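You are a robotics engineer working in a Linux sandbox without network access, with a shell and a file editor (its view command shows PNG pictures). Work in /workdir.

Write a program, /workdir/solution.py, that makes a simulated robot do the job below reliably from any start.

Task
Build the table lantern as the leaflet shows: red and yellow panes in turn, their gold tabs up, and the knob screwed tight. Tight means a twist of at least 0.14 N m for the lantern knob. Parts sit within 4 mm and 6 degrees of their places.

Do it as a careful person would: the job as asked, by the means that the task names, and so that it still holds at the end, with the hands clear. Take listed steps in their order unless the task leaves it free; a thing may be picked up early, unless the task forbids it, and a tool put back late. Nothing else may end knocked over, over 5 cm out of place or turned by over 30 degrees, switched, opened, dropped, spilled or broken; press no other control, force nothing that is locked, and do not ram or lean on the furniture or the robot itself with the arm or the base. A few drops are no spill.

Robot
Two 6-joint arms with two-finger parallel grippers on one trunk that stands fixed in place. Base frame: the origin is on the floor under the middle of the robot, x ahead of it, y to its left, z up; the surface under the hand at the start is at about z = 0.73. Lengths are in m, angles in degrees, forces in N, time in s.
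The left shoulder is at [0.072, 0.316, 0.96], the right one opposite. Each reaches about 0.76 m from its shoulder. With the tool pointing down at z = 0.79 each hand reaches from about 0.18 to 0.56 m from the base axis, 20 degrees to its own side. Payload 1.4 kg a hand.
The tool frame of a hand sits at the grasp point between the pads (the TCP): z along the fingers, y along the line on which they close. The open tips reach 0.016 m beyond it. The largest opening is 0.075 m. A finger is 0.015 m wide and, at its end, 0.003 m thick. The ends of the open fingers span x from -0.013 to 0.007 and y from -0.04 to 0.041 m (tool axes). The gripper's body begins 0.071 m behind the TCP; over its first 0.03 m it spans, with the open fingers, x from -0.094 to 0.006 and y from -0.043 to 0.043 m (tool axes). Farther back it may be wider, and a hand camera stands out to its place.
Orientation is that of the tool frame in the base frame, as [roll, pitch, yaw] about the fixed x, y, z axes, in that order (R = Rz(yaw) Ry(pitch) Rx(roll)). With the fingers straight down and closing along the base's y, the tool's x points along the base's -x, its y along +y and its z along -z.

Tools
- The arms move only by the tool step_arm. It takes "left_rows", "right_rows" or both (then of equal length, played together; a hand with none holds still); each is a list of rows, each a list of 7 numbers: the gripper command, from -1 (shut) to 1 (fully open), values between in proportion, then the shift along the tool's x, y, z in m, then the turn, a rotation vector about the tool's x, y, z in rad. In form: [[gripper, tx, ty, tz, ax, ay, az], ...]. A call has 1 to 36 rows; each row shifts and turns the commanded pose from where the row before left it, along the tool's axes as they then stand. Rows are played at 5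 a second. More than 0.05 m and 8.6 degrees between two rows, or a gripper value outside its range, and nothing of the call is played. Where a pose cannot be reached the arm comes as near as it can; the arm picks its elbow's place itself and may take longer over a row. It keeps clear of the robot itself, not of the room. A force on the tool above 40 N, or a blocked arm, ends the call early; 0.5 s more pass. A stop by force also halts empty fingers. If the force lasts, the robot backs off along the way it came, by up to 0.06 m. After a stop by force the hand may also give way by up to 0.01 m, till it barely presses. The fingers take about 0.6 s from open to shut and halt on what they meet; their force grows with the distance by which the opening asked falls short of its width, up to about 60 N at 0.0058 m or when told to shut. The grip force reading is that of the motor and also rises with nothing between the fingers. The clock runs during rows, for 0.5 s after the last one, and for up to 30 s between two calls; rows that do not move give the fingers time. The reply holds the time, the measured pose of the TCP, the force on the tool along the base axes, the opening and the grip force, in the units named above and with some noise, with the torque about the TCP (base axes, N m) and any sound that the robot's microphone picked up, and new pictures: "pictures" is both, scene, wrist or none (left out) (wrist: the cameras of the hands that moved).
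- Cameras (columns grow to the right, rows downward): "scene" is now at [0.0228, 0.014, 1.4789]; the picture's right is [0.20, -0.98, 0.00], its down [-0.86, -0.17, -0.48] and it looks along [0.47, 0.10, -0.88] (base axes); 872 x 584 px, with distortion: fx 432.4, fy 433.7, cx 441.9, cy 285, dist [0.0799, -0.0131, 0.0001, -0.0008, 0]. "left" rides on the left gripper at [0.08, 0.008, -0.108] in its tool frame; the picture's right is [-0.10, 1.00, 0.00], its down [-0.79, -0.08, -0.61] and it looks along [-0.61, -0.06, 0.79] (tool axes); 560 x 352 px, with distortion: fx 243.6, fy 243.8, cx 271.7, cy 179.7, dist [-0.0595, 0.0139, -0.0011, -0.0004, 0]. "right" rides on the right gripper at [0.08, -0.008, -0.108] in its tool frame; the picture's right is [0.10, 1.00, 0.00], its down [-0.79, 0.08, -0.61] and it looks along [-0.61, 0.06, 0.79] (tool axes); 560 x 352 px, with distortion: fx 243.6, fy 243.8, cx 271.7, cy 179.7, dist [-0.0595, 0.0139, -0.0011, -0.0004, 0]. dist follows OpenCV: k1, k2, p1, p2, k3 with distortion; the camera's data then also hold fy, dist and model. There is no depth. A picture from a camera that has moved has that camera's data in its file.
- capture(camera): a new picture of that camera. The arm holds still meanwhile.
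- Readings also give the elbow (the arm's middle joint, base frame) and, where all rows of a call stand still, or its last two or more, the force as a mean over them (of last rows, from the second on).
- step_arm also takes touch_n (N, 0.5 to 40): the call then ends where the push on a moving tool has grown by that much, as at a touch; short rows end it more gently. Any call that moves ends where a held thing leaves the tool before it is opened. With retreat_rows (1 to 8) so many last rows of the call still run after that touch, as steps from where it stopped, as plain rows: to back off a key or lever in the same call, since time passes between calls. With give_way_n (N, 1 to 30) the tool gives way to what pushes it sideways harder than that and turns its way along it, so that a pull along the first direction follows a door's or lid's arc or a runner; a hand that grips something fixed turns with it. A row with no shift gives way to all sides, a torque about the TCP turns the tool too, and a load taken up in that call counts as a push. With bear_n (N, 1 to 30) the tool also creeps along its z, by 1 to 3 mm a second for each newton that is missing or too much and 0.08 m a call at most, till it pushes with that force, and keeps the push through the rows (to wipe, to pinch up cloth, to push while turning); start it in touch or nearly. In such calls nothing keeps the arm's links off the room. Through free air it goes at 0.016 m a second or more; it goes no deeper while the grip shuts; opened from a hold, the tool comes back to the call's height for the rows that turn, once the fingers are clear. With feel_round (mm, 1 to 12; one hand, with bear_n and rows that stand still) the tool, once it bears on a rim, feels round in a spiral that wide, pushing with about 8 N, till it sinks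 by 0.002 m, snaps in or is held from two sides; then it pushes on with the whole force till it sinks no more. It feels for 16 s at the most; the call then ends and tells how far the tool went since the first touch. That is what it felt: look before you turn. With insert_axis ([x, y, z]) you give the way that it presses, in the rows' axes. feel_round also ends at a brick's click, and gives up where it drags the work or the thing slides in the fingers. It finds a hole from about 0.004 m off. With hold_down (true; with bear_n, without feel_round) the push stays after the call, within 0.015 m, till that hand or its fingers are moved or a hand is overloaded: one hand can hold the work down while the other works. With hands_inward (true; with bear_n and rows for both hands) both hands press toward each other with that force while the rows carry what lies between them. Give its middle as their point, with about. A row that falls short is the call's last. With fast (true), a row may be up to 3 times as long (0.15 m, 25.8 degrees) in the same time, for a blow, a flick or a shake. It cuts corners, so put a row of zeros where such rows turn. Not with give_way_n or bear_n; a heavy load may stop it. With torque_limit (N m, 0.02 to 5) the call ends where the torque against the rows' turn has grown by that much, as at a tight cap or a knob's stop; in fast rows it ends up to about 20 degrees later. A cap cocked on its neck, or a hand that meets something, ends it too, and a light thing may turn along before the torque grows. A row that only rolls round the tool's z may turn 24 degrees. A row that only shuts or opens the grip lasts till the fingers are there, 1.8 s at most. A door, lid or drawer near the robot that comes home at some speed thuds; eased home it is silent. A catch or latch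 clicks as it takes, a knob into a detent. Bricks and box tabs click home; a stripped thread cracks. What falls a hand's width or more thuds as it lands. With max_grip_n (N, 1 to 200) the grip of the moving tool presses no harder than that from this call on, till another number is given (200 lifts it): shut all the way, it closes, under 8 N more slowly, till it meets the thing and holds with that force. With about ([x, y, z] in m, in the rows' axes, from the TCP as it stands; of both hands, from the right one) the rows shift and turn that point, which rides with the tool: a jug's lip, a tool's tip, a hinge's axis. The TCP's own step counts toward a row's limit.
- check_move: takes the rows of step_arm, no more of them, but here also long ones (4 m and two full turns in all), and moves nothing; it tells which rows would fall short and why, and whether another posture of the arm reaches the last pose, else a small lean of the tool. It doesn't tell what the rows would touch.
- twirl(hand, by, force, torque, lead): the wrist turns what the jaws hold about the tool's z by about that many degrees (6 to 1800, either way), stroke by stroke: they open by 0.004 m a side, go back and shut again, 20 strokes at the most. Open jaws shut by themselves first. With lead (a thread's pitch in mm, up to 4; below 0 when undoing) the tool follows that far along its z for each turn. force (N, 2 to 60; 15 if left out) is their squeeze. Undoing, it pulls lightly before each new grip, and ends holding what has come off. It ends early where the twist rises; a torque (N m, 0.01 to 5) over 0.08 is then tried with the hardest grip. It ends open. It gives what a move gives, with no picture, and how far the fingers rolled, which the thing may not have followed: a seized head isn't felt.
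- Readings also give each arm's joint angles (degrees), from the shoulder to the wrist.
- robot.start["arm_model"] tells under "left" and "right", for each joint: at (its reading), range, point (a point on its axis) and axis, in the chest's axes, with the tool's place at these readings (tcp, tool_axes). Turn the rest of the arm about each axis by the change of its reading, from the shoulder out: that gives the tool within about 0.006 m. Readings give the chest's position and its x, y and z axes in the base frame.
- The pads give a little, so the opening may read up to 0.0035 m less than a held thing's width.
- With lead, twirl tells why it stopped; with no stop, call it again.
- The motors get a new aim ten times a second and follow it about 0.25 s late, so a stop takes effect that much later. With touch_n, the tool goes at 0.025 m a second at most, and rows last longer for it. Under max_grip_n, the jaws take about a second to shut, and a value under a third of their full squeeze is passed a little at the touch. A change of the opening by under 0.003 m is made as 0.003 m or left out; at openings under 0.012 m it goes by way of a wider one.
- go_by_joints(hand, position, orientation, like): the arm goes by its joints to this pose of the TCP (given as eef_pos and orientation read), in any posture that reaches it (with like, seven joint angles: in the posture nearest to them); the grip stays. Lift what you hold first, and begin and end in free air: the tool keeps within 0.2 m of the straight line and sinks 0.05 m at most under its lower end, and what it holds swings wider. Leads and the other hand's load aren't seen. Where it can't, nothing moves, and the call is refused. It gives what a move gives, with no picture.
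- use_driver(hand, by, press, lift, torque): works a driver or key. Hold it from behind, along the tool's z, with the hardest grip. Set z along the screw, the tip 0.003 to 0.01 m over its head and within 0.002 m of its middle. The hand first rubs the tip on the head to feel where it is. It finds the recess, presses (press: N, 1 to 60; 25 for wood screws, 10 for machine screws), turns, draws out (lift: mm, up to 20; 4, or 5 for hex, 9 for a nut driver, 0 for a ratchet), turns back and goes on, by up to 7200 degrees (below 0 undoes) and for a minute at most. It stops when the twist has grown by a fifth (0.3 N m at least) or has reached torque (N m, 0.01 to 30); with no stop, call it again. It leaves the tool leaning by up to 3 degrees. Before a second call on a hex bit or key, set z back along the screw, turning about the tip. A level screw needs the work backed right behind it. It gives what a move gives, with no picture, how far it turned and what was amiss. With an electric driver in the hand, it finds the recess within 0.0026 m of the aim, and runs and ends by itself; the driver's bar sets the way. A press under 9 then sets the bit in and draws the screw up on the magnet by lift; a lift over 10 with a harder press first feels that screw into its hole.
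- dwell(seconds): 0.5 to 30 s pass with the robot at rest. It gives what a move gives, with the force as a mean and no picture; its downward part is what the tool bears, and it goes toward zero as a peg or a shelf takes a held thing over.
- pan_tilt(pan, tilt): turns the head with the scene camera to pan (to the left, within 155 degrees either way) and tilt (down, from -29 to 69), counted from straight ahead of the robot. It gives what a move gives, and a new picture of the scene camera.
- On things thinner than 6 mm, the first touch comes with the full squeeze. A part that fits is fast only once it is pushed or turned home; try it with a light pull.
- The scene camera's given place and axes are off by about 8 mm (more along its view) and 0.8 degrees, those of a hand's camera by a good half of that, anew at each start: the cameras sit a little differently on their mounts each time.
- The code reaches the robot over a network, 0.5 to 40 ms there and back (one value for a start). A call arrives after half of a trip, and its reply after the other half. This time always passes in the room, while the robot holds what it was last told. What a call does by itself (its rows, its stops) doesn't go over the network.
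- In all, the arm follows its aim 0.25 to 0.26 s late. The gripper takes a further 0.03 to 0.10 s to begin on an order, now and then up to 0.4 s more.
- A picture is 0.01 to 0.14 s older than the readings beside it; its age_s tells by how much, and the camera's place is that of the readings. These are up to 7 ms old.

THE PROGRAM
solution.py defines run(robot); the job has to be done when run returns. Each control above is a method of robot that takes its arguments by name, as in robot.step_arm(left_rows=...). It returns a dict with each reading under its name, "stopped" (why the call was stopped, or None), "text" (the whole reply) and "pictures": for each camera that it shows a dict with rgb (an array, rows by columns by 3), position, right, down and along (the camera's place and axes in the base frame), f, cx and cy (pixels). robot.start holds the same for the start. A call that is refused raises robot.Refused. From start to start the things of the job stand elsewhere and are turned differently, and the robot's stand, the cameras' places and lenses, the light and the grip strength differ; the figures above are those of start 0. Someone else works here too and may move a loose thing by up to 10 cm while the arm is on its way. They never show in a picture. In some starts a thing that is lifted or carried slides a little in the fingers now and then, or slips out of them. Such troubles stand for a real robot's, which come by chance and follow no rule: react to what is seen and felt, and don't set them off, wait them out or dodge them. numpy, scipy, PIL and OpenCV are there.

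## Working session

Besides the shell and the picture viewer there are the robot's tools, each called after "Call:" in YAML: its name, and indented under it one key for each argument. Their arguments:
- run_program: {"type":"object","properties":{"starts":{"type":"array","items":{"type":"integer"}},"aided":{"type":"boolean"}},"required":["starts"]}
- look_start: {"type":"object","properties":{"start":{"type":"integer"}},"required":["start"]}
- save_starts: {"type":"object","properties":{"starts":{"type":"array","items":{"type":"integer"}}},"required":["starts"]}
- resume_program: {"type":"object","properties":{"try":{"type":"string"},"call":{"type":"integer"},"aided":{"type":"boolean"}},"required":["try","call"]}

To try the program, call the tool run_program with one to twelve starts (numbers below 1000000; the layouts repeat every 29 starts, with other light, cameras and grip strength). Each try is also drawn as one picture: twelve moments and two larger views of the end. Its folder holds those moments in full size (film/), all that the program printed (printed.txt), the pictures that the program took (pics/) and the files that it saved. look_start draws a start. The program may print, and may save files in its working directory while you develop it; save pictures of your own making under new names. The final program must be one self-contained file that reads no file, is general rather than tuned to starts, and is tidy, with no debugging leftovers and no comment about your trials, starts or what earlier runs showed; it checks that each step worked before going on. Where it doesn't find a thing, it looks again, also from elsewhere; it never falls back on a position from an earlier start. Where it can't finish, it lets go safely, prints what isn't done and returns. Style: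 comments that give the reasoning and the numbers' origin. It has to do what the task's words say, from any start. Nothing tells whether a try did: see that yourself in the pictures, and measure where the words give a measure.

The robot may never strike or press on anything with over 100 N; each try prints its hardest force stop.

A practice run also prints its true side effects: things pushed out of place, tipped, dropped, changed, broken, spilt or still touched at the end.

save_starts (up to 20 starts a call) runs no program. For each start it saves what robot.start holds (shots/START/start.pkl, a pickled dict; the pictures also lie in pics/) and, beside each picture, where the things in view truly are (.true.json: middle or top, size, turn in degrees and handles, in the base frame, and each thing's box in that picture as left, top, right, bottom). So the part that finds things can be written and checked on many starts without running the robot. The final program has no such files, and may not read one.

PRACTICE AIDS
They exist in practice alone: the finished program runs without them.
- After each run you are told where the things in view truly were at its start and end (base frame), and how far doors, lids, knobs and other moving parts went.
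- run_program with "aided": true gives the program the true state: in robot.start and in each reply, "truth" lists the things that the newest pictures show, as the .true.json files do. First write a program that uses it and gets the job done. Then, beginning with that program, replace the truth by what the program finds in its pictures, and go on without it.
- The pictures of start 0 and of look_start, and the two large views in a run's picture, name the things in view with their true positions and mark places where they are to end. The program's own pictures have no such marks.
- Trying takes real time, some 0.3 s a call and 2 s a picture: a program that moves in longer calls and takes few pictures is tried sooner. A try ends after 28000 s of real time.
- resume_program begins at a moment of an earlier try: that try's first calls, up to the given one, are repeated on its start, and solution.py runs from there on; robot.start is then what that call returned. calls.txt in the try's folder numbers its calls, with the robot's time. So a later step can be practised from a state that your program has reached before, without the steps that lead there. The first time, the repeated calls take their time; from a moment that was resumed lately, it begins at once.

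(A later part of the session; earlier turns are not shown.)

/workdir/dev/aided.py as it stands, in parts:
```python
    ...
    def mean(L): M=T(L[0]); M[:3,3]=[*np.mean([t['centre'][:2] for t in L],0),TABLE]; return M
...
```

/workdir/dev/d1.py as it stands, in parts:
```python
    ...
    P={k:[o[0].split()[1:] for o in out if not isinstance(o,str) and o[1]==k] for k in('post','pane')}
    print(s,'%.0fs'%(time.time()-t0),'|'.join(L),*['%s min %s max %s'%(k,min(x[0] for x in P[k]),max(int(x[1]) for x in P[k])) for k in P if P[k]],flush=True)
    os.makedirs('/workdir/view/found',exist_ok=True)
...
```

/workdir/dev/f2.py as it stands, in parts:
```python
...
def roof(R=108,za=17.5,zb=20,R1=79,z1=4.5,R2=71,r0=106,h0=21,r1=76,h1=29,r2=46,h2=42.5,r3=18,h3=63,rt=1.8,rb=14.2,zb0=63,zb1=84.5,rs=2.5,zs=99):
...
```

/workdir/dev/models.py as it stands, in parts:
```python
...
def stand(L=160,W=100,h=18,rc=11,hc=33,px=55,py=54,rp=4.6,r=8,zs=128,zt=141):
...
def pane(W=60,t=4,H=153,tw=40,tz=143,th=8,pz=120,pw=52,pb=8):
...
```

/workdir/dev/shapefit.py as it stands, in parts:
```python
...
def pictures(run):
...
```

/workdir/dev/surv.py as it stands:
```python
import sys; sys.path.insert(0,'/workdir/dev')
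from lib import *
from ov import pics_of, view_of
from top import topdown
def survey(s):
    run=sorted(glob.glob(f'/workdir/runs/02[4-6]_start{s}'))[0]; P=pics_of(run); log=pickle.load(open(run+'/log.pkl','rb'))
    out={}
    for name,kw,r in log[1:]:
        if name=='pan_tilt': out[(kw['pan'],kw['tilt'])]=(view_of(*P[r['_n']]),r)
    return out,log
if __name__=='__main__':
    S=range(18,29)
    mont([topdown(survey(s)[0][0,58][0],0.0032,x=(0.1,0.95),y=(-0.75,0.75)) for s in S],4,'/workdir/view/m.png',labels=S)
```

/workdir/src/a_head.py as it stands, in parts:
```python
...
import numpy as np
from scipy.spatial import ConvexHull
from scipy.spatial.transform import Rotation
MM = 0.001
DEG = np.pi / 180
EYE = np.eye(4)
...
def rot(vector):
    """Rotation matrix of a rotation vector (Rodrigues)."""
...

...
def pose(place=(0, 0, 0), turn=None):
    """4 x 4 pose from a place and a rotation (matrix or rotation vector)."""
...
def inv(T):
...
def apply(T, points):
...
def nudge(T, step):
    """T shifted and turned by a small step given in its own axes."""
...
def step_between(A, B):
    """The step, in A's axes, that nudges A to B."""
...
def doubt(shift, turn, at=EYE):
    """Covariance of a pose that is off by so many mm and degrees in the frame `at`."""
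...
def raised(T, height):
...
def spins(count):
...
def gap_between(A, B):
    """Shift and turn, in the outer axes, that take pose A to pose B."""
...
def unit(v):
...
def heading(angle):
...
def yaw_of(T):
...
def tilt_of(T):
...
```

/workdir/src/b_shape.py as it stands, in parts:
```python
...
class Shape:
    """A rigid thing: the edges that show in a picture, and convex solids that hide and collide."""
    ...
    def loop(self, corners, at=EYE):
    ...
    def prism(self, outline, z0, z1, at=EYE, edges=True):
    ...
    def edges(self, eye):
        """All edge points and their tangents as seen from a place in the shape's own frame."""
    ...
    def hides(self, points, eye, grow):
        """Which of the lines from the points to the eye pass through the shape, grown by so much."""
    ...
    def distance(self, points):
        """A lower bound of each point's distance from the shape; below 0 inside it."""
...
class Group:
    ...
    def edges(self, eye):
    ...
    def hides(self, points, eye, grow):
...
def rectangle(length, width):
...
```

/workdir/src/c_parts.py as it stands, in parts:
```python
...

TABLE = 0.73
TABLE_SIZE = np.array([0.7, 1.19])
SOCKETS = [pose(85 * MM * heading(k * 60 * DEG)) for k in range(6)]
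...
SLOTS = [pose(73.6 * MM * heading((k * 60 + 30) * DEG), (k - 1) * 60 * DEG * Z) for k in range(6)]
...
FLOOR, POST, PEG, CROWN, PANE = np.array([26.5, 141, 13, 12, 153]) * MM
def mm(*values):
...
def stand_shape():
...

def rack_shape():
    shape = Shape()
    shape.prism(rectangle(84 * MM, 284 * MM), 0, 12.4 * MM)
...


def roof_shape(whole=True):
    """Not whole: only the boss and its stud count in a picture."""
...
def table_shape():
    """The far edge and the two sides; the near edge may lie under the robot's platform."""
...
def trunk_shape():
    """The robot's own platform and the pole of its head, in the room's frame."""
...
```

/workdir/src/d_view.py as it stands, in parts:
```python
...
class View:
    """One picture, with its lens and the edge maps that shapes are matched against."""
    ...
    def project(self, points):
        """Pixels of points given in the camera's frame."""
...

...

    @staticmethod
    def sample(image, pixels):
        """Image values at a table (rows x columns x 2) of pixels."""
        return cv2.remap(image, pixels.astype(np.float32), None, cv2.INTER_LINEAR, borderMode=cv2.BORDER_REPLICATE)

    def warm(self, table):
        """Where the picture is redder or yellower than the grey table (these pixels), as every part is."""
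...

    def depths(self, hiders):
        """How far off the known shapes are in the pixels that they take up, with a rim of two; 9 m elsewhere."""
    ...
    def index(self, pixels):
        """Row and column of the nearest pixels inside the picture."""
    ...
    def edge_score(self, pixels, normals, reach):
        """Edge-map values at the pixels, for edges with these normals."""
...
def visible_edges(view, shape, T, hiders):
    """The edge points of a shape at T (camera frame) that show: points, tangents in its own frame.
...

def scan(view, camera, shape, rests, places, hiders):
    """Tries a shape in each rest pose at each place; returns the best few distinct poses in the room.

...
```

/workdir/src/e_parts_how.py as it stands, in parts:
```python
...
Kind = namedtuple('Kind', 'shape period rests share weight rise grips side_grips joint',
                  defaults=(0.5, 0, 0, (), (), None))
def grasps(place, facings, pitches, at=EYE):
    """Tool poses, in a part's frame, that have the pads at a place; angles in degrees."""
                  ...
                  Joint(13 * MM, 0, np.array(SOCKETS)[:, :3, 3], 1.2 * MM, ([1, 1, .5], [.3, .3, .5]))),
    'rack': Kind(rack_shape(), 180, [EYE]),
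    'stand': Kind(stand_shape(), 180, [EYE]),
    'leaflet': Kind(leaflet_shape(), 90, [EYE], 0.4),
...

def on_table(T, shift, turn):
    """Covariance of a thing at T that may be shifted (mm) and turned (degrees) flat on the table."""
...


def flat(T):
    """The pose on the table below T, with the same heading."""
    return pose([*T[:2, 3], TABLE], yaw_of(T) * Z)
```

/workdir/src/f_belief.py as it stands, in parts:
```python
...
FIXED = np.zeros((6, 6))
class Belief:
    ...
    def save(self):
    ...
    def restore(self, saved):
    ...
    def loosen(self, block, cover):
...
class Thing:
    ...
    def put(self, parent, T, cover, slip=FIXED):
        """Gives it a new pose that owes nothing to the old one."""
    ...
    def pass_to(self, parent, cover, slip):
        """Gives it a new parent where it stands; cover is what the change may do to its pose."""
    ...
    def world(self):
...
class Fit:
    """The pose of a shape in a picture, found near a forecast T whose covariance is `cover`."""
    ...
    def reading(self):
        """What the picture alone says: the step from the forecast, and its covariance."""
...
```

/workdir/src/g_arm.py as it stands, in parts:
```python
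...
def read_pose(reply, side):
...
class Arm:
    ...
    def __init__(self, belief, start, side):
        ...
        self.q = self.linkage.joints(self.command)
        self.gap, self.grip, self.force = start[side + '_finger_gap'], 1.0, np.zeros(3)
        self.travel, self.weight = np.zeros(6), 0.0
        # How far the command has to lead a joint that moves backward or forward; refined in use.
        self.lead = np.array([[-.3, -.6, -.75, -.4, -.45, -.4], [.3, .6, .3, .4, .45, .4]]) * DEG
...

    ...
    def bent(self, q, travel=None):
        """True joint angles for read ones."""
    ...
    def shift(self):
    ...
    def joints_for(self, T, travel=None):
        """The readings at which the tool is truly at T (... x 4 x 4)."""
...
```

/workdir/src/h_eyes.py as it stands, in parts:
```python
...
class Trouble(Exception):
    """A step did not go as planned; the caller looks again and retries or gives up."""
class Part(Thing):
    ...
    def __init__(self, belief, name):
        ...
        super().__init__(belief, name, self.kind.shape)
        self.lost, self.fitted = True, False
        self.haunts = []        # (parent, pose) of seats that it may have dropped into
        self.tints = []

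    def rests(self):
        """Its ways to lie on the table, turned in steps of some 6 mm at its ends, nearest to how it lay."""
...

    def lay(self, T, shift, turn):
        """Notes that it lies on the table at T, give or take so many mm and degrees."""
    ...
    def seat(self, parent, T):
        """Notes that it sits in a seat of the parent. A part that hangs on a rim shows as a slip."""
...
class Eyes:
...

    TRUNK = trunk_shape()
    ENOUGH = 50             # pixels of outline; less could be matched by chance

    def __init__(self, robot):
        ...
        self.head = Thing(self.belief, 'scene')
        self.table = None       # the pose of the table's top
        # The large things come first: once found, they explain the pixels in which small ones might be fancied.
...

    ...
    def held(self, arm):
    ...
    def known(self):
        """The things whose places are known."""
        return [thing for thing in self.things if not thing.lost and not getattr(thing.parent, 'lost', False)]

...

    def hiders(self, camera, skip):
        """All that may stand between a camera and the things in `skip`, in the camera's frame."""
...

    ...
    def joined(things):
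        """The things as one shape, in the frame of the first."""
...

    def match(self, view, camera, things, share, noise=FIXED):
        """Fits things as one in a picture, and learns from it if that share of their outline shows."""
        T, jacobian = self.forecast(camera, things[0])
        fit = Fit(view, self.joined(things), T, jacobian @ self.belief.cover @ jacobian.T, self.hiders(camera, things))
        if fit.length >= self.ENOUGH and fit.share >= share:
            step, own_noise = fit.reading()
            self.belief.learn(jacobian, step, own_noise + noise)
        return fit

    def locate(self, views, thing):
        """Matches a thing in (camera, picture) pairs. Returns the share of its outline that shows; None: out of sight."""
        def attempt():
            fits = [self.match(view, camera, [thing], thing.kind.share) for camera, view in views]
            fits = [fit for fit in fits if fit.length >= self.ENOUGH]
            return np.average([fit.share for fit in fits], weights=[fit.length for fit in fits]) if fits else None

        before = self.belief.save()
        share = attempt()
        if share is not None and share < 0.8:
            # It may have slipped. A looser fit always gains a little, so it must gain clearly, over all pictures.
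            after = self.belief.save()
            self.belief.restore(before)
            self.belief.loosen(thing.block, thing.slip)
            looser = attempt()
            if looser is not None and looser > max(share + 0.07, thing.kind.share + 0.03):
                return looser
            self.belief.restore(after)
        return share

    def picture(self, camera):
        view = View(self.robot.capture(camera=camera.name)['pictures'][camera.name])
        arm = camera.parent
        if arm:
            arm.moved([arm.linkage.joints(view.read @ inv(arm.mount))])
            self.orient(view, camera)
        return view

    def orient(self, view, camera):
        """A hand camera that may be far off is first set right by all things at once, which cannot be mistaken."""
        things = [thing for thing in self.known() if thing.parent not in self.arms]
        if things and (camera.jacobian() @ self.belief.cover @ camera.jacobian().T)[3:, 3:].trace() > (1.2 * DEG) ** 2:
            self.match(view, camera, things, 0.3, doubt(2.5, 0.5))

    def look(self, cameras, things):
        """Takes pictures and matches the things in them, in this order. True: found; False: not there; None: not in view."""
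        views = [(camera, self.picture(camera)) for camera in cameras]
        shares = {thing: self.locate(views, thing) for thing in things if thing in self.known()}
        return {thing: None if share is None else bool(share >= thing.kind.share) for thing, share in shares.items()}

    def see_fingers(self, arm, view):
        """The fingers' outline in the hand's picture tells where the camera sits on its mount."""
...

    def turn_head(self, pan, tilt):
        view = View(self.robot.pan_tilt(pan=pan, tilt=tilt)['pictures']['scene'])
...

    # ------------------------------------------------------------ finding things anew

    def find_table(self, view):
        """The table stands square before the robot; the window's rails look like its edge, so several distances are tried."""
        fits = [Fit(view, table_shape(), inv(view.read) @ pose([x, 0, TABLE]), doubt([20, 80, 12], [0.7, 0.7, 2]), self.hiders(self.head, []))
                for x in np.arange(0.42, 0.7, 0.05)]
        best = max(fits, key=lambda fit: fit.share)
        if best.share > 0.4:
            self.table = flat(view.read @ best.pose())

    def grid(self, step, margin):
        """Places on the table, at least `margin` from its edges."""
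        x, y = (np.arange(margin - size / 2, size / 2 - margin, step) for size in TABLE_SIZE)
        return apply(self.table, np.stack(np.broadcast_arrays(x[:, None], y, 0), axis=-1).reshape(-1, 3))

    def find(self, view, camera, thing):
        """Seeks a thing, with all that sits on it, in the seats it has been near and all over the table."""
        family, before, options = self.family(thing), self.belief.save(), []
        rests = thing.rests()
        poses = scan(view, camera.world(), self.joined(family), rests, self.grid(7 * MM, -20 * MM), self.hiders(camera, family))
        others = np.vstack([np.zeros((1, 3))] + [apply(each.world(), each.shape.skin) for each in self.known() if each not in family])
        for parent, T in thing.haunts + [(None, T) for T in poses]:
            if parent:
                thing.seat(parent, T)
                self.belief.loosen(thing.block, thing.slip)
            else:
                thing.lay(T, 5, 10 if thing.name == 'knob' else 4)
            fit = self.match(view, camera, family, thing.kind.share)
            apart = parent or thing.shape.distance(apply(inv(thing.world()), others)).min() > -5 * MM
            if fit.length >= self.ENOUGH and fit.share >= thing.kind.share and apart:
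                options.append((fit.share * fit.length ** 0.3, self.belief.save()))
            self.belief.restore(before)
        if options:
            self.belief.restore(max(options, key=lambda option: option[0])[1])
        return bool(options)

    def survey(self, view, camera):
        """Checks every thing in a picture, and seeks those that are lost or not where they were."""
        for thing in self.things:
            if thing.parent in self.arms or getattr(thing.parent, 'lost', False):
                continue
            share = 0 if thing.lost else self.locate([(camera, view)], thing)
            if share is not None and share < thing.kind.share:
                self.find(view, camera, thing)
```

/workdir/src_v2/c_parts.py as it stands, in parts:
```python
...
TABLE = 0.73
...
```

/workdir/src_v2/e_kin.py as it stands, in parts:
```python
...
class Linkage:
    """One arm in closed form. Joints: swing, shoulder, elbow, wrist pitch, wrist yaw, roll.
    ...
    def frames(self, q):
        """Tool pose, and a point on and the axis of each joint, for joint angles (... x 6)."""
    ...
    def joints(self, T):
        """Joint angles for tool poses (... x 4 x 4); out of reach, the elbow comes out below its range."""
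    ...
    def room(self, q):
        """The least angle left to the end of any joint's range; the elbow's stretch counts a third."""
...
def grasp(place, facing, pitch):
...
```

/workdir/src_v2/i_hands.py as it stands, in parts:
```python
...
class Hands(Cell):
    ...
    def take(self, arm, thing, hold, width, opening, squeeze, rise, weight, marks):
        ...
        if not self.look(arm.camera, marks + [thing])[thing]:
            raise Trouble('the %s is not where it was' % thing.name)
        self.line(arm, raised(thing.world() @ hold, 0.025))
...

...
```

```bash
cd /workdir && python3 - <<'E'
s=open('src/d_view.py').read()
a=s.index('def scan(')
s=s[:a]+'''class Search:
    """What a picture leaves unexplained: the warm pixels that no known thing takes up."""

    def __init__(self, view, camera, places, hiders):
        self.view, self.camera, self.places = view, camera, places
        self.depths = view.depths(hiders)
        self.covered = self.depths < 9
        table = view.project(apply(inv(camera), places))
        bare = table[~self.covered[view.index(table)]]
        self.fresh = ~self.covered & (view.warm(bare) if len(bare) > 100 else False)

    def fills(self, points):
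        """The share of points (camera frame, ... x n x 3) that are not on bare table; 0 unless some explain fresh pixels."""
        where = self.view.index(self.view.project(points))
        return (self.fresh | self.covered)[where].mean(axis=-1) * (self.fresh[where].mean(axis=-1) > 0.15)

    def poses(self, shape, rests):
        """Tries a shape in each rest pose at each place; returns the best few distinct poses in the room."""
        random, back, view = np.random.default_rng(0), inv(self.camera), self.view
        shifts = (self.places @ back[:3, :3].T).astype(np.float32)
        skin, outlines, found = random.choice(shape.skin, 32), {}, []
        for rest in rests:
            T, kept = back @ rest, np.arange(len(shifts))
            for count in (6, 32):
                filled = self.fills(apply(T, skin[:count]).astype(np.float32) + shifts[kept, None])
                kept, filled = kept[filled > 0.65], filled[filled > 0.65]
            # Which edges show changes little within some 15 degrees of view.
            eyes = (self.camera[:3, 3] - self.places[kept] - rest[:3, 3]) @ rest[:3, :3]
            sides = np.rint(4 * unit(eyes))
            for key in np.unique(sides, axis=0):
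                same = (sides == key).all(axis=1)
                if tuple(key) not in outlines:
                    points, tangents = shape.edges(eyes[same][0])
                    shown = random.permutation(len(points))[:600]
                    shown = shown[~shape.hides(points[shown], eyes[same][0], -0.3 * MM)][:150]
                    outlines[tuple(key)] = points[shown], points[shown] + MM * tangents[shown]
                seen, ahead = (apply(T, points).astype(np.float32) + shifts[kept[same], None] for points in outlines[tuple(key)])
                pixels = view.project(seen)
                shows = seen[..., 2] < self.depths[view.index(pixels)]
                scores = view.edge_score(pixels, (view.project(ahead) - pixels)[..., ::-1] * [1, -1], 3) * shows
                scores = scores.mean(axis=1) / np.sqrt(shows.mean(axis=1) + 0.01) + 0.1 * filled[same]
                found += [(score, place, rest) for score, place in zip(scores, self.places[kept[same]])]
        best, apart = [], max(12 * MM, 0.1 * np.ptp(skin, axis=0).max())
        for _, place, rest in sorted(found, key=lambda entry: -entry[0])[:600]:
            T = pose(place) @ rest
            if len(best) < 8 and all(np.abs(apply(T, skin) - apply(other, skin)).max() > apart for other in best):
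                best.append(T)
        return best
'''
open('src/d_view.py','w').write(s)

s=open('src/c_parts.py').read()
s=s.replace('''def rack_shape():''','''def ground_shape():
    """The rim of a pane's picture, where only the ground colour shows."""
    shape = Shape()
    shape.prism(rectangle(59.6 * MM, 5 * MM), 0, PANE, edges=False)
    for y in (-2.5, 2.5):
        shape.loop(mm((-22, y, 20), (22, y, 20), (22, y, 119), (-22, y, 119)))
    return shape


def rack_shape():''')
open('src/c_parts.py','w').write(s)

s=open('src/e_parts_how.py').read()
s=s.replace("'rack': Kind(rack_shape(), 180, [EYE]),","'rack': Kind(rack_shape(), 180, [EYE], 0.45),").replace("'stand': Kind(stand_shape(), 180, [EYE]),","'stand': Kind(stand_shape(), 180, [EYE], 0.45),")
open('src/e_parts_how.py','w').write(s)

s=open('src/h_eyes.py').read()
a=s.index('    def find(self'); 
s=s[:a]+'''    def find(self, view, camera, thing):
        """Seeks a thing, with all that sits on it, in the seats it has been near and all over the table."""
        family, before, options = self.family(thing), self.belief.save(), []
        shape = self.joined(family)
        search = Search(view, camera.world(), self.grid(7 * MM, -20 * MM), self.hiders(camera, family))
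        others = self.skins([each for each in self.known() if each not in family])
        for parent, T in thing.haunts + [(None, T) for T in search.poses(shape, thing.rests())]:
            if parent:
                thing.seat(parent, T)
                self.belief.loosen(thing.block, thing.slip)
            else:
                thing.lay(T, 5, 10 if thing is self.knob else 4)
            fit = self.match(view, camera, family, thing.kind.share)
            filled = 1 if parent else search.fills(apply(fit.pose(), shape.skin))
            apart = parent or thing.shape.distance(apply(inv(thing.world()), others)).min() > -5 * MM
            # The shorter an outline, the more of it may be matched by chance.
            if fit.length >= self.ENOUGH and fit.share >= thing.kind.share + 1.3 / np.sqrt(fit.length) and filled > 0.65 and apart:
                options.append((fit.share * filled ** 2 * fit.length ** 0.3, self.belief.save()))
            self.belief.restore(before)
        if options:
            self.belief.restore(max(options, key=lambda option: option[0])[1])
        return bool(options)

    def survey(self, view, camera):
        """Checks the loose things in a picture, and seeks those that are lost or not where they were."""
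        for thing in self.things:
            if thing.fitted or thing.parent in self.arms or getattr(thing.parent, 'lost', False):
                continue
            if thing.lost or self.locate([(camera, view)], thing) is False:
                # A part that misses from its bay may also mean that its holder was taken to stand one bay off.
                if not self.find(view, camera, thing) and not thing.lost and thing.parent in (self.rack, self.stand):
                    self.find(view, camera, thing.parent)
'''
a=s.index('    def locate(self'); b=s.index('    def picture(self')
s=s[:a]+'''    def locate(self, views, thing):
        """Matches a thing in (camera, picture) pairs. True: found; False: not there; None: the pictures do not tell."""
        def attempt():
            fits = [self.match(view, camera, [thing], thing.kind.share) for camera, view in views]
            fits = [fit for fit in fits if fit.length >= self.ENOUGH]
            return np.average([fit.share for fit in fits], weights=[fit.length for fit in fits]) if fits else np.nan

        before = self.belief.save()
        share = attempt()
        if share < 0.8 and thing.slip.any():
            # It may have slipped. A looser fit always gains a little, so it must gain clearly, over all pictures.
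            after = self.belief.save()
            self.belief.restore(before)
            self.belief.loosen(thing.block, thing.slip)
            looser = attempt()
            if looser > max(share + 0.07, thing.kind.share + 0.03):
                share = looser
            else:
                self.belief.restore(after)
        if share >= thing.kind.share:
            for camera, view in views if thing in self.panes else []:
                self.see_colour(view, camera, thing)
            return True
        return False if share < thing.kind.share - 0.12 else None

    def see_colour(self, view, camera, pane):
        """Notes green over red in a pane's ground colour: low for a red pane, high for a yellow one."""
        T = inv(camera.world()) @ pane.world()
        points, _ = visible_edges(view, self.GROUND, T, self.hiders(camera, [pane]))
        if len(points) > 10 and abs(unit(T[:3, 3]) @ T[:3, 1]) > 0.25:
            red, green, _ = view.smooth[view.index(view.project(apply(T, points)))].T
            pane.tints = pane.tints + [np.median(green / (red + 0.01))]

'''+s[b:]
a=s.index('    def look(self'); b=s.index('    def see_fingers(self')
s=s[:a]+'''    def look(self, cameras, things):
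        """Takes pictures and locates the things in them, in this order."""
        views = [(camera, self.picture(camera)) for camera in cameras]
        return {thing: self.locate(views, thing) if thing in self.known() else None for thing in things}

'''+s[b:]
s=s.replace("    TRUNK = trunk_shape()\n","    TRUNK, GROUND = trunk_shape(), ground_shape()\n")
s=s.replace('''    def hiders(self, camera, skip):''','''    @staticmethod
    def skins(things):
        """Points all over these things, in the room."""
        return np.vstack([np.zeros((1, 3))] + [apply(thing.world(), thing.shape.skin) for thing in things])

    def hiders(self, camera, skip):''')
open('src/h_eyes.py','w').write(s)
s=open('dev/d1.py').read()
s=s.replace("for k in P if P[k]],flush=True)","for k in P if P[k]],[round(float(np.median(p.tints)),2) if p.tints else None for p in c.panes],flush=True)")
open('dev/d1.py','w').write(s)
E
export OMP_NUM_THREADS=1 OPENBLAS_NUM_THREADS=1
(python3 dev/d1.py $(seq 0 2 28) > /tmp/a.txt 2>&1 &) ; timeout 570 python3 dev/d1.py $(seq 1 2 27) > /tmp/b.txt 2>&1; sleep 20; cat /tmp/a.txt /tmp/b.txt | sort -n
```

```text
0 28s foo 0.82 6|roo 0.77 10|cro 0.93 3|rac 0.75|sta 0.75|lea 0.85|can 0.84 8|kno 0.90 post min 0.78 max 13 pane min 0.80 max 15 [0.73, 0.29, None, None, None, None]
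1 31s foo 0.78 10|roo 0.68 10|cro 0.88 10|rac 0.65|sta 0.66|lea 0.84|can 0.91 9|kno 0.90 post min 0.78 max 10 pane min 0.63 max 11 [0.24, 0.68, 0.72, 0.21, 0.19, 0.72]
2 29s foo 0.82 15|roo 0.75 14|cro 0.91 14|rac 0.70|sta 0.68|lea 0.90|can 0.93 17|kno 0.93 post min 0.84 max 18 pane min 0.69 max 21 [0.75, 0.26, 0.23, 0.76, 0.74, 0.29]
3 30s foo 0.78 8|roo 0.75 9|cro 0.88 8|rac 0.73|sta 0.66|lea 0.82|can 0.79 7|kno 0.88 post min 0.79 max 7 pane min 0.69 max 8 [0.73, 0.27, 0.29, 0.73, None, None]
4 26s foo 0.83 8|roo 0.84 12|cro 0.93 10|rac 0.66|sta 0.66|lea 0.95|can 0.91 10|kno 0.97 post min 0.69 max 8 pane min 0.75 max 7 [0.23, 0.65, 0.71, 0.22, 0.19, 0.69]
5 29s foo 0.76 19|roo 0.77 25|cro 0.81 24|rac 0.82|sta 0.64|lea 0.89|can 0.94 21|kno 0.95 post min 0.74 max 17 pane min 0.62 max 18 [0.74, 0.25, 0.27, 0.75, None, None]
6 25s foo 0.73 16|roo 0.71 14|cro 0.85 13|rac 0.78|sta 0.63|lea 0.84|can 0.82 11|KNOB LOST post min 0.75 max 18 pane min 0.61 max 21 [0.23, 0.61, 0.67, 0.22, 0.2, 0.7]
7 30s foo 0.73 9|roo 0.81 13|cro 0.87 11|rac 0.71|sta 0.67|lea 0.87|can 0.87 12|kno 0.89 post min 0.78 max 9 pane min 0.68 max 10 [0.2, 0.58, 0.66, 0.16, 0.15, 0.67]
8 33s foo 0.75 8|roo 0.78 8|cro 0.79 6|rac 0.75|sta 0.64|lea 0.95|can 0.95 9|kno 0.77 post min 0.69 max 8 pane min 0.62 max 11 [0.24, 0.69, 0.71, 0.17, 0.18, 0.7]
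9 25s foo 0.79 19|roo 0.76 25|cro 0.93 21|rac 0.66|sta 0.62|lea 0.90|can 0.94 20|kno 0.87 post min 0.80 max 17 pane min 0.68 max 22 [0.71, 0.2, 0.22, 0.72, 0.71, 0.27]
10 38s foo 0.71 17|roo 0.84 22|cro 0.86 19|rac 0.72|sta 0.65|lea 0.95|can 0.93 19|kno 0.96 post min 0.68 max 18 pane min 0.68 max 20 [0.22, 0.64, 0.7, 0.18, 0.18, 0.69]
11 29s foo 0.74 17|roo 0.76 14|cro 0.87 15|rac 0.80|sta 0.66|lea 0.91|can 0.84 10|kno 0.86 post min 0.76 max 19 pane min 0.70 max 22 [None, 0.7, 0.73, 0.22, 0.22, 0.72]
12 28s foo 0.80 9|roo 0.73 13|cro 0.88 10|rac 0.74|sta 0.69|lea 0.85|can 0.97 11|kno 0.96 post min 0.77 max 9 pane min 0.70 max 10 [0.3, 0.75, 0.78, 0.27, 0.23, 0.76]
13 32s foo 0.75 4|roo 0.77 20|cro 0.90 13|rac 0.59|sta 0.83|lea 0.90|can 0.86 15|kno 0.91 post min 0.76 max 10 pane min 0.60 max 17 [0.25, 0.69, 0.72, 0.22, 0.19, 0.69]
14 25s foo 0.81 1|roo 0.85 7|cro 0.88 3|rac 0.69|sta 0.78|lea 0.90|can 0.94 4|kno 0.66 post min 0.76 max 5 pane min 0.70 max 7 [0.28, 0.71, 0.74, 0.23, 0.21, 0.72]
15 32s foo 0.75 22|roo 0.76 20|cro 0.89 15|rac 0.68|sta 0.63|lea 0.91|can 0.92 22|kno 0.94 post min 0.83 max 30 pane min 0.83 max 41 [0.21, 0.66, 0.72, 0.23, 0.23, 0.72]
16 24s foo 0.73 9|roo 0.77 13|cro 0.88 10|rac 0.70|sta 0.65|lea 0.87|can 0.90 9|kno 0.84 post min 0.76 max 9 pane min 0.69 max 10 [0.27, 0.71, 0.74, 0.19, 0.19, 0.71]
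17 31s foo 0.70 10|roo 0.73 13|cro 0.88 8|rac 0.68|sta 0.89|lea 0.84|can 0.85 11|kno 0.79 post min 0.66 max 13 pane min 0.67 max 16 [0.27, 0.7, 0.71, 0.23, 0.21, 0.7]
18 34s foo 0.79 11|roo 0.77 20|cro 0.88 15|rac 0.80|sta 0.68|lea 0.92|can 0.94 14|kno 0.93 post min 0.78 max 6 pane min 0.71 max 9 [0.71, 0.23, 0.25, 0.72, 0.71, None]
19 33s foo 0.81 22|roo 0.78 28|cro 0.89 24|rac 0.79|sta 0.55|lea 0.88|can 0.87 23|kno 0.94 post min 0.77 max 21 pane min 0.72 max 20 [0.71, 0.24, 0.27, 0.71, 0.7, None]
20 30s foo 0.77 8|roo 0.81 8|cro 0.94 7|rac 0.68|sta 0.84|lea 0.86|can 0.90 8|kno 0.85 post min 0.74 max 7 pane min 0.69 max 7 [0.2, 0.72, 0.75, 0.26, 0.21, 0.72]
21 30s foo 0.74 11|roo 0.77 12|cro 0.88 12|rac 0.69|sta 0.66|lea 0.84|can 0.89 11|kno 0.95 post min 0.81 max 12 pane min 0.63 max 14 [0.23, 0.64, 0.7, 0.22, 0.19, 0.7]
22 27s foo 0.81 7|roo 0.72 15|cro 0.88 13|rac 0.78|sta 0.70|lea 0.91|can 0.95 3|kno 0.99 post min 0.74 max 8 pane min 0.72 max 13 [0.74, 0.25, 0.27, 0.76, 0.73, None]
23 32s foo 0.85 7|roo 0.74 1|cro 0.88 4|rac 0.79|sta 0.72|lea 0.89|can 0.84 5|kno 0.90 post min 0.79 max 12 pane min 0.78 max 16 [0.74, None, None, None, None, None]
24 32s foo 0.71 10|roo 0.76 12|cro 0.82 11|rac 0.69|sta 0.59|lea 0.91|can 0.83 9|kno 0.84 post min 0.77 max 13 pane min 0.60 max 16 [0.26, 0.68, 0.73, 0.19, 0.19, 0.73]
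25 32s foo 0.76 1|roo 0.83 4|cro 0.84 2|rac 0.74|sta 0.73|lea 0.89|can 0.87 2|kno 0.84 post min 0.71 max 2 pane min 0.66 max 3 [0.26, 0.68, 0.72, 0.22, 0.23, 0.68]
26 32s foo 0.77 9|roo 0.82 4|cro 0.83 1|rac 0.73|sta 0.65|lea 0.94|can 0.92 4|kno 0.78 post min 0.75 max 14 pane min 0.63 max 18 [0.25, 0.66, 0.68, 0.17, 0.18, 0.71]
27 35s foo 0.74 20|roo 0.74 21|cro 0.89 20|rac 0.73|sta 0.64|lea 0.86|can 0.97 21|kno 0.95 post min 0.73 max 21 pane min 0.69 max 22 [0.3, 0.7, 0.7, 0.24, 0.23, 0.71]
28 31s foo 0.74 6|roo 0.79 3|cro 0.84 6|rac 0.67|sta 0.71|lea 0.85|can 0.91 4|kno 0.95 post min 0.72 max 8 pane min 0.66 max 9 [0.25, 0.66, 0.68, 0.18, 0.19, 0.67]
```

```bash
cd /workdir && python3 - <<'E'
s=open('src/h_eyes.py').read()
s=s.replace('''    def match(self, view, camera, things, share, noise=FIXED):
        """Fits things as one in a picture, and learns from it if that share of their outline shows."""
''','''    def match(self, view, camera, things, share, noise=FIXED, guess=FIXED):
        """Fits things as one in a picture, and learns from it if that share of their outline shows.

        noise is added to the fit's own. guess is added to the doubt of a pose that was itself read off the picture.
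        """
''')
s=s.replace('''            step, own_noise = fit.reading()
''','''            step, own_noise = fit.reading()
            self.belief.loosen(things[0].block, guess)
''')
s=s.replace('''            fit = self.match(view, camera, family, thing.kind.share)
            filled''','''            fit = self.match(view, camera, family, thing.kind.share, guess=0 if parent else 100 * self.belief.cover[thing.block, thing.block] * thing.sliding())
            filled''')
open('src/h_eyes.py','w').write(s)
E
grep -n "def lay" -A8 src/h_eyes.py
```

```text
31:    def lay(self, T, shift, turn):
32-        """Notes that it lies on the table at T, give or take so many mm and degrees."""
33-        spins_freely = self.kind.period == 0 and tilt_of(T) < 45 * DEG
34-        slip = on_table(T, 4, 0 if spins_freely else 10 if self.name == 'knob' else 3)
35-        self.put(None, T, on_table(T, shift, 0 if spins_freely else turn), slip)
36-        self.fitted = False
37-
38-    def seat(self, parent, T):
39-        """Notes that it sits in a seat of the parent. A part that hangs on a rim shows as a slip."""
```

```bash
cd /workdir && python3 - <<'E'
s=open('src/h_eyes.py').read()
s=s.replace("guess=0 if parent else 100 * self.belief.cover[thing.block, thing.block] * thing.sliding())","guess=FIXED if parent else thing.adrift(T, 60, 30))")
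a=s.index('    def lay(self'); b=s.index('    def seat(self')
s=s[:a]+'''    def adrift(self, T, shift, turn):
        """Covariance of its pose T when it may be shifted (mm) and turned (degrees) flat on the table."""
        spins_unseen = self.kind.period == 0 and tilt_of(T) < 45 * DEG
        return doubt([shift, shift, 0.15], [0.05, 0.05, 0 if spins_unseen else turn], inv(T) @ flat(T))

    def lay(self, T, shift, turn):
        """Notes that it lies on the table at T, give or take so many mm and degrees."""
        self.put(None, T, self.adrift(T, shift, turn), self.adrift(T, 4, 10 if self.name == 'knob' else 3))

'''+s[b:]
open('src/h_eyes.py','w').write(s)
s=open('src/e_parts_how.py').read()
a=s.index('def on_table'); b=s.index('def flat')
s=s[:a]+s[b:]
s=s.replace('''    """The pose on the table below T, with the same heading."""
    return pose([*T[:2, 3], TABLE], yaw_of(T) * Z)''','''    """The upright pose on the table below T, with the same heading."""
    return pose([*T[:2, 3], TABLE], yaw_of(T) * Z)''')
open('src/e_parts_how.py','w').write(s)
E
export OMP_NUM_THREADS=1 OPENBLAS_NUM_THREADS=1
(python3 dev/d1.py 5 9 15 > /tmp/a.txt 2>&1 &) ; timeout 570 python3 dev/d1.py 19 27 10 > /tmp/b.txt 2>&1; sleep 5; cat /tmp/a.txt /tmp/b.txt | sort -n; grep -n "on_table" src/*.py; grep -h "left the tool\|out of reach" runs/*/dev.txt | cut -c1-200 | sort | uniq | head
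```

```text
5 26s foo 0.76 10|roo 0.78 13|cro 0.83 11|rac 0.83|sta 0.64|lea 0.88|can 0.94 11|kno 0.94 post min 0.74 max 10 pane min 0.66 max 10 [0.74, 0.25, 0.27, 0.75, None, None]
9 23s foo 0.79 11|roo 0.78 13|cro 0.94 12|rac 0.62|sta 0.67|lea 0.90|can 0.94 10|kno 0.86 post min 0.76 max 10 pane min 0.69 max 11 [0.71, 0.2, 0.22, 0.72, 0.7, 0.27]
10 33s foo 0.71 11|roo 0.84 15|cro 0.86 12|rac 0.72|sta 0.64|lea 0.94|can 0.93 13|kno 0.96 post min 0.69 max 13 pane min 0.70 max 13 [0.21, 0.64, 0.7, 0.18, 0.18, 0.69]
15 30s foo 0.72 13|roo 0.77 9|cro 0.89 11|rac 0.67|sta 0.66|lea 0.91|can 0.93 12|kno 0.96 post min 0.83 max 14 pane min 0.83 max 17 [0.21, 0.65, 0.72, 0.25, 0.23, 0.72]
19 29s foo 0.81 10|roo 0.79 14|cro 0.89 9|rac 0.78|sta 0.60|lea 0.88|can 0.86 10|kno 0.94 post min 0.75 max 11 pane min 0.72 max 13 [0.71, 0.24, 0.26, 0.71, None, None]
27 33s foo 0.75 14|roo 0.77 16|cro 0.89 13|rac 0.72|sta 0.65|lea 0.86|can 0.98 15|kno 0.92 post min 0.75 max 15 pane min 0.70 max 17 [0.71, 0.22, 0.25, 0.71, 0.7, 0.3]
    raise Trouble('out of reach of the %s arm' % arm.side)
<run_path>.Trouble: out of reach of the right arm
<run_path>.Trouble: stopped in row 20 (right hand): the held thing left the tool; the commanded pose is now the measured one
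[486] out of reach of the left arm
[761]    STOPPED step_arm stopped in row 20 (right hand): the held thing left the tool; the commanded pose is now the measured one
```

```bash
cd /workdir && cat > src/i_moves.py <<'E'


# ---------------------------------------------------------------- moving

class Moves(Eyes):
    """Brings the hands to true poses, through friction and sag, and clear of all that is known."""

    # Folded over its own base, an arm hides nothing from the head and keeps off the furniture beside it.
    PARK = np.array([45, -40, 115, 80, 0, 0]) * DEG

    def note(self, arm, reply, path=()):
        """Takes in the readings after a move along a path of joint angles."""
        for each in self.arms:
            q = each.linkage.joints(read_pose(reply, each.side))
            each.moved([*path[:-1], q] if each is arm else [q])
            each.gap, each.twist = reply[each.side + '_finger_gap'], reply[each.side + '_wrist_torque'][2]
        thing = self.held(arm)
        if thing and abs(arm.gap - arm.span) > 3.2 * MM:
            thing.lose()
            arm.weight = 0.0
            raise Trouble('the %s slipped out of the fingers' % thing.name)

    def play(self, arm, aims, path=(), **options):
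        """Commands joint angles, one set to a row; a step that is too long for a row is split."""
        rows = []
        for T in arm.linkage.tool(np.array(aims)):
            way = step_between(arm.command, T)
            for left in range(int(max(np.linalg.norm(way[:3]) / 0.048, np.linalg.norm(way[3:]) / (8.4 * DEG))) + 1, 0, -1):
                step = step_between(arm.command, T) / left
                rows.append([float(arm.grip), *step.tolist()])
                arm.command = nudge(arm.command, step)
        for first in range(0, len(rows), 36):
            reply = self.robot.step_arm(**{arm.side + '_rows': rows[first:first + 36]}, **options)
            if reply['stopped'] or 'out of reach' in reply['text']:
                self.note(arm, reply)
                raise Trouble(reply['stopped'] or 'the %s arm fell short' % arm.side)
        self.note(arm, reply, path)

    def follow(self, arm, path):
        """Leads the joints along a list of readings, each by as much as friction and load hold it back.

        A joint that is to stay is aimed at the middle of its friction, where it does not creep.
        Returns how far each joint fell short, and how far it last ran one way.
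        """
        anchor, aims, run = arm.q, [], np.zeros(6)
        for q in path:
            step = np.where(np.abs(q - anchor) > 0.07 * DEG, q - anchor, 0)
            run = np.where(step * run < 0, 0, run) + step
            anchor = anchor + step
            lead = np.where(run > 0, arm.lead[1], np.where(run < 0, arm.lead[0], arm.lead.mean(axis=0)))
            aims.append(np.clip(anchor + lead + arm.weight * arm.sag(q), Linkage.LOW, Linkage.HIGH))
        self.play(arm, aims + aims[-1:], path)
        return anchor - arm.q, run

    def adapt(self, arm, short, run):
        """Learns from how far the joints fell short after a move through free air."""
        sliding = np.abs(run) > 1.0 * DEG
        if self.held(arm):
            sag = arm.sag(arm.q) * sliding
            extra = sag @ short / (sag @ sag + (0.25 * DEG) ** 2)
            arm.weight, short = arm.weight + extra, short - extra * sag
        for way, moved in enumerate([run < 0, run > 0]):
            arm.lead[way] += 0.2 * np.clip(short, -0.4 * DEG, 0.4 * DEG) * (moved & sliding)

    def trace(self, arm, poses):
        """Moves the tool through true poses, of which the first is about the present one."""
        path = arm.joints_for(poses)
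        if arm.linkage.room(path[1:]).min() < -1 * DEG:
            raise Trouble('out of reach of the %s arm' % arm.side)
        travel = np.where(np.abs(path[-1] - arm.q) > 0.1 * DEG, np.sign(path[-1] - path[-2]), arm.travel)
        return self.follow(arm, list(arm.joints_for(poses[1:], travel)))

    def line(self, arm, T, pace=10 * MM, free=True):
        """Moves the tool straight to a true pose, by `pace` a row; not free: it may bear on something."""
        start = arm.world()
        way = gap_between(start, T)
        count = int(max(np.linalg.norm(way[:3]) / pace, np.linalg.norm(way[3:]) / (3 * DEG))) + 1
        outcome = self.trace(arm, np.array([pose(start[:3, 3] + share * way[:3], rot(share * way[3:]) @ start[:3, :3])
                                            for share in np.arange(count + 1) / count]))
        if free:
            self.adapt(arm, *outcome)

    def settle(self, arm, T, points, tolerance):
        """Corrects until points that ride on the tool stand where pose T would put them, mainly sideways.

        A joint that is moved comes to rest some 0.15 degrees off at random, so each correction
        uses only those joints that gain more than they spoil.
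        """
        weights, damping, extra = np.array([1, 1, 0.3]), 0.06 ** 2 * len(points), np.zeros(6)
        for attempt in range(12):
            now = apply(arm.world(), points)
            miss = ((apply(T, points) - now) * weights).ravel()
            if np.abs(miss).max() < tolerance * (1 + 0.08 * attempt):
                return
            _, pivots, axes = arm.linkage.frames(arm.q)
            levers = (np.cross(axes[:, None], now - pivots[:, None]) * weights).reshape(6, -1).T
            options = []
            for used in list(itertools.product([0, 1], repeat=6))[1:]:
                A = levers * used
                step = np.linalg.solve(A.T @ A + damping * np.eye(6), A.T @ miss)
                options.append((np.sum((miss - A @ step) ** 2) + np.sum((0.1 * DEG * A) ** 2) + damping * step @ step, step))
            step = min(options, key=lambda option: option[0])[1]
            sense = np.sign(step)
            step = step + arm.bent(arm.q) - arm.bent(arm.q, np.where(sense, sense, arm.travel))
            step += sense * 0.07 * DEG * (np.abs(step) < 0.07 * DEG)
            before, extra = arm.q, extra * (extra * sense > 0)
            self.follow(arm, [before + step + extra])
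            # A joint that stuck is asked for more the next time.
            extra = np.where(np.abs(arm.q - before) < 0.3 * np.abs(step), extra + 0.15 * DEG * sense, 0)

    def relax(self, arm):
        """Takes the strain off the joints where they stand."""
        self.follow(arm, [arm.q])

    def open_jaws(self, arm, opening):
        grip = 2 * opening / JAW_SPAN - 1
        if grip != arm.grip:
            arm.grip = grip
            self.play(arm, [arm.linkage.joints(arm.command)] * 2)

    def shut_jaws(self, arm, squeeze):
        arm.grip = -1.0
        self.play(arm, [arm.linkage.joints(arm.command)] * 3, max_grip_n=squeeze)

    def sync(self, arm):
        """Makes the robot's commanded pose the present one, which rows then count from."""
        arm.command = arm.linkage.tool(arm.q)
        angles = Rotation.from_matrix(arm.command[:3, :3]).as_euler('xyz', degrees=True)
        self.note(arm, self.robot.go_by_joints(hand=arm.side, position=arm.command[:3, 3].tolist(), orientation=angles.tolist()))

    # ------------------------------------------------------------ finding a way

    def obstacles(self, arm, skip=(), alone=False):
        """Points on all that this arm must not touch; alone: the other arm will make way."""
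        bodies = [(self.TRUNK, EYE)] + ([] if alone else self.other(arm).bodies())
        things = [thing for thing in self.known() if thing.parent is not arm and thing not in skip]
        return np.vstack([self.skins(things)] + [apply(T, shape.skin) for shape, T in bodies])

    def clearance(self, arm, q, points, gap=None, laden=True):
        """Distance of the arm and its load from the points, the table and the furniture beside it, up to 60 mm."""
        bodies, thing = arm.bodies(q, gap), self.held(arm)
        if thing and laden:
            bodies.append((thing.shape, bodies[0][1] @ thing.T))
        least = 60 * MM
        for shape, T in bodies:
            corners = apply(T, shape.corners)
            low, high = corners.min(axis=0), corners.max(axis=0)
            beside = TABLE_SIZE[1] / 2 + 0.1 - np.abs(corners[:, 1] - self.table[1, 3]).max()
            least = min(least, low[2] - TABLE, beside)
            near = points[((points > low - least) & (points < high + least)).all(axis=1)]
            if len(near):
                least = min(least, shape.distance(apply(inv(T), near)).min())
        return least

    @staticmethod
    def between(arm, a, b):
        """Readings from a to b, at most 25 mm and 5 degrees apart at the tool."""
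        T = arm.linkage.tool(np.linspace(a, b, 21))
        turns = Rotation.from_matrix(T[1:, :3, :3] @ T[:-1, :3, :3].transpose(0, 2, 1)).magnitude()
        count = 20 * max(np.linalg.norm(np.diff(T[:, :3, 3], axis=0), axis=1).max() / (25 * MM), turns.max() / (5 * DEG))
        return list(np.linspace(a, b, int(count) + 2)[1:])

    def route(self, arm, goal):
        """Readings that lead to the goal clear of everything: straight in the joints, or by raised poses."""
        points, ends = self.obstacles(arm), [arm.q, goal]
        margins = [(self.clearance(arm, q, points) - 2 * MM, arm.world(q)[:3, 3]) for q in ends]

        def free(a, b):
            # On the move the tool is up to 15 mm off its way; near the ends the way may be as tight as they are.
            for q in self.between(arm, a, b):
                here = arm.world(q)[:3, 3]
                needed = min(22 * MM, *(margin + 0.1 * np.linalg.norm(here - place) for margin, place in margins))
                if self.clearance(arm, q, points) < needed:
                    return False
            return True

        # Chains of stops grow from both ends in turn, upward at first and ever more at random, until two meet.
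        random, trees = np.random.default_rng(0), [[[q]] for q in ends]
        for attempt in range(300):
            side = attempt % 2
            chain = trees[side][-1]
            for other in sorted(trees[1 - side], key=len)[:4]:
                if free(chain[-1], other[-1]):
                    stops = (other + chain[::-1]) if side else (chain + other[::-1])
                    return [q for a, b in zip(stops, stops[1:]) for q in self.between(arm, a, b) + [b]]
            tree, wild = trees[1 - side], min(1, attempt / 12)
            for _ in range(30):
                chain = tree[random.integers(len(tree))]
                T = arm.world(chain[-1])
                T = pose(T[:3, 3] + random.uniform(0.02, 0.1) * Z + wild * (random.normal(0, 0.04, 3) - 0.02 * X),
                         rot(wild * random.normal(0, 0.15, 3)) @ T[:3, :3])
                q = arm.joints_for(T)
                if arm.linkage.room(q) > 2 * DEG and T[2, 3] < 1.25 and free(chain[-1], q):
                    tree.append(chain + [q])
                    break
        raise Trouble('no free way for the %s arm' % arm.side)

    def travel(self, arm, T):
        q = arm.joints_for(T)
        if arm.linkage.room(q) < -1 * DEG:
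            raise Trouble('out of reach of the %s arm' % arm.side)
        self.adapt(arm, *self.follow(arm, self.route(arm, q)))

    def back_off(self, arm):
        """Lifts the hand straight up, as far as it can, until it and its load are clear of the parts."""
        points = self.skins([thing for thing in self.known() if thing.parent is not arm])
        for _ in range(7):
            T = raised(arm.world(), 30 * MM)
            gains = self.clearance(arm, arm.q, points) < 12 * MM and T[2, 3] < 1.08
            if gains and arm.linkage.room(arm.joints_for(T)) > 0:
                self.line(arm, T, 5 * MM, free=False)

    def park(self, arm):
        q = self.PARK * [np.sign(arm.linkage.base[1]), 1, 1, 1, 1, 1]
        if np.abs(arm.q - q).max() > 3 * DEG:
            self.follow(arm, self.route(arm, q))

    # ------------------------------------------------------------ posting a hand's camera

    def watch(self, arm, target, dip, across=None, busy=()):
        """Posts an idle arm where its camera sees a place from about `dip` above; False if it cannot.

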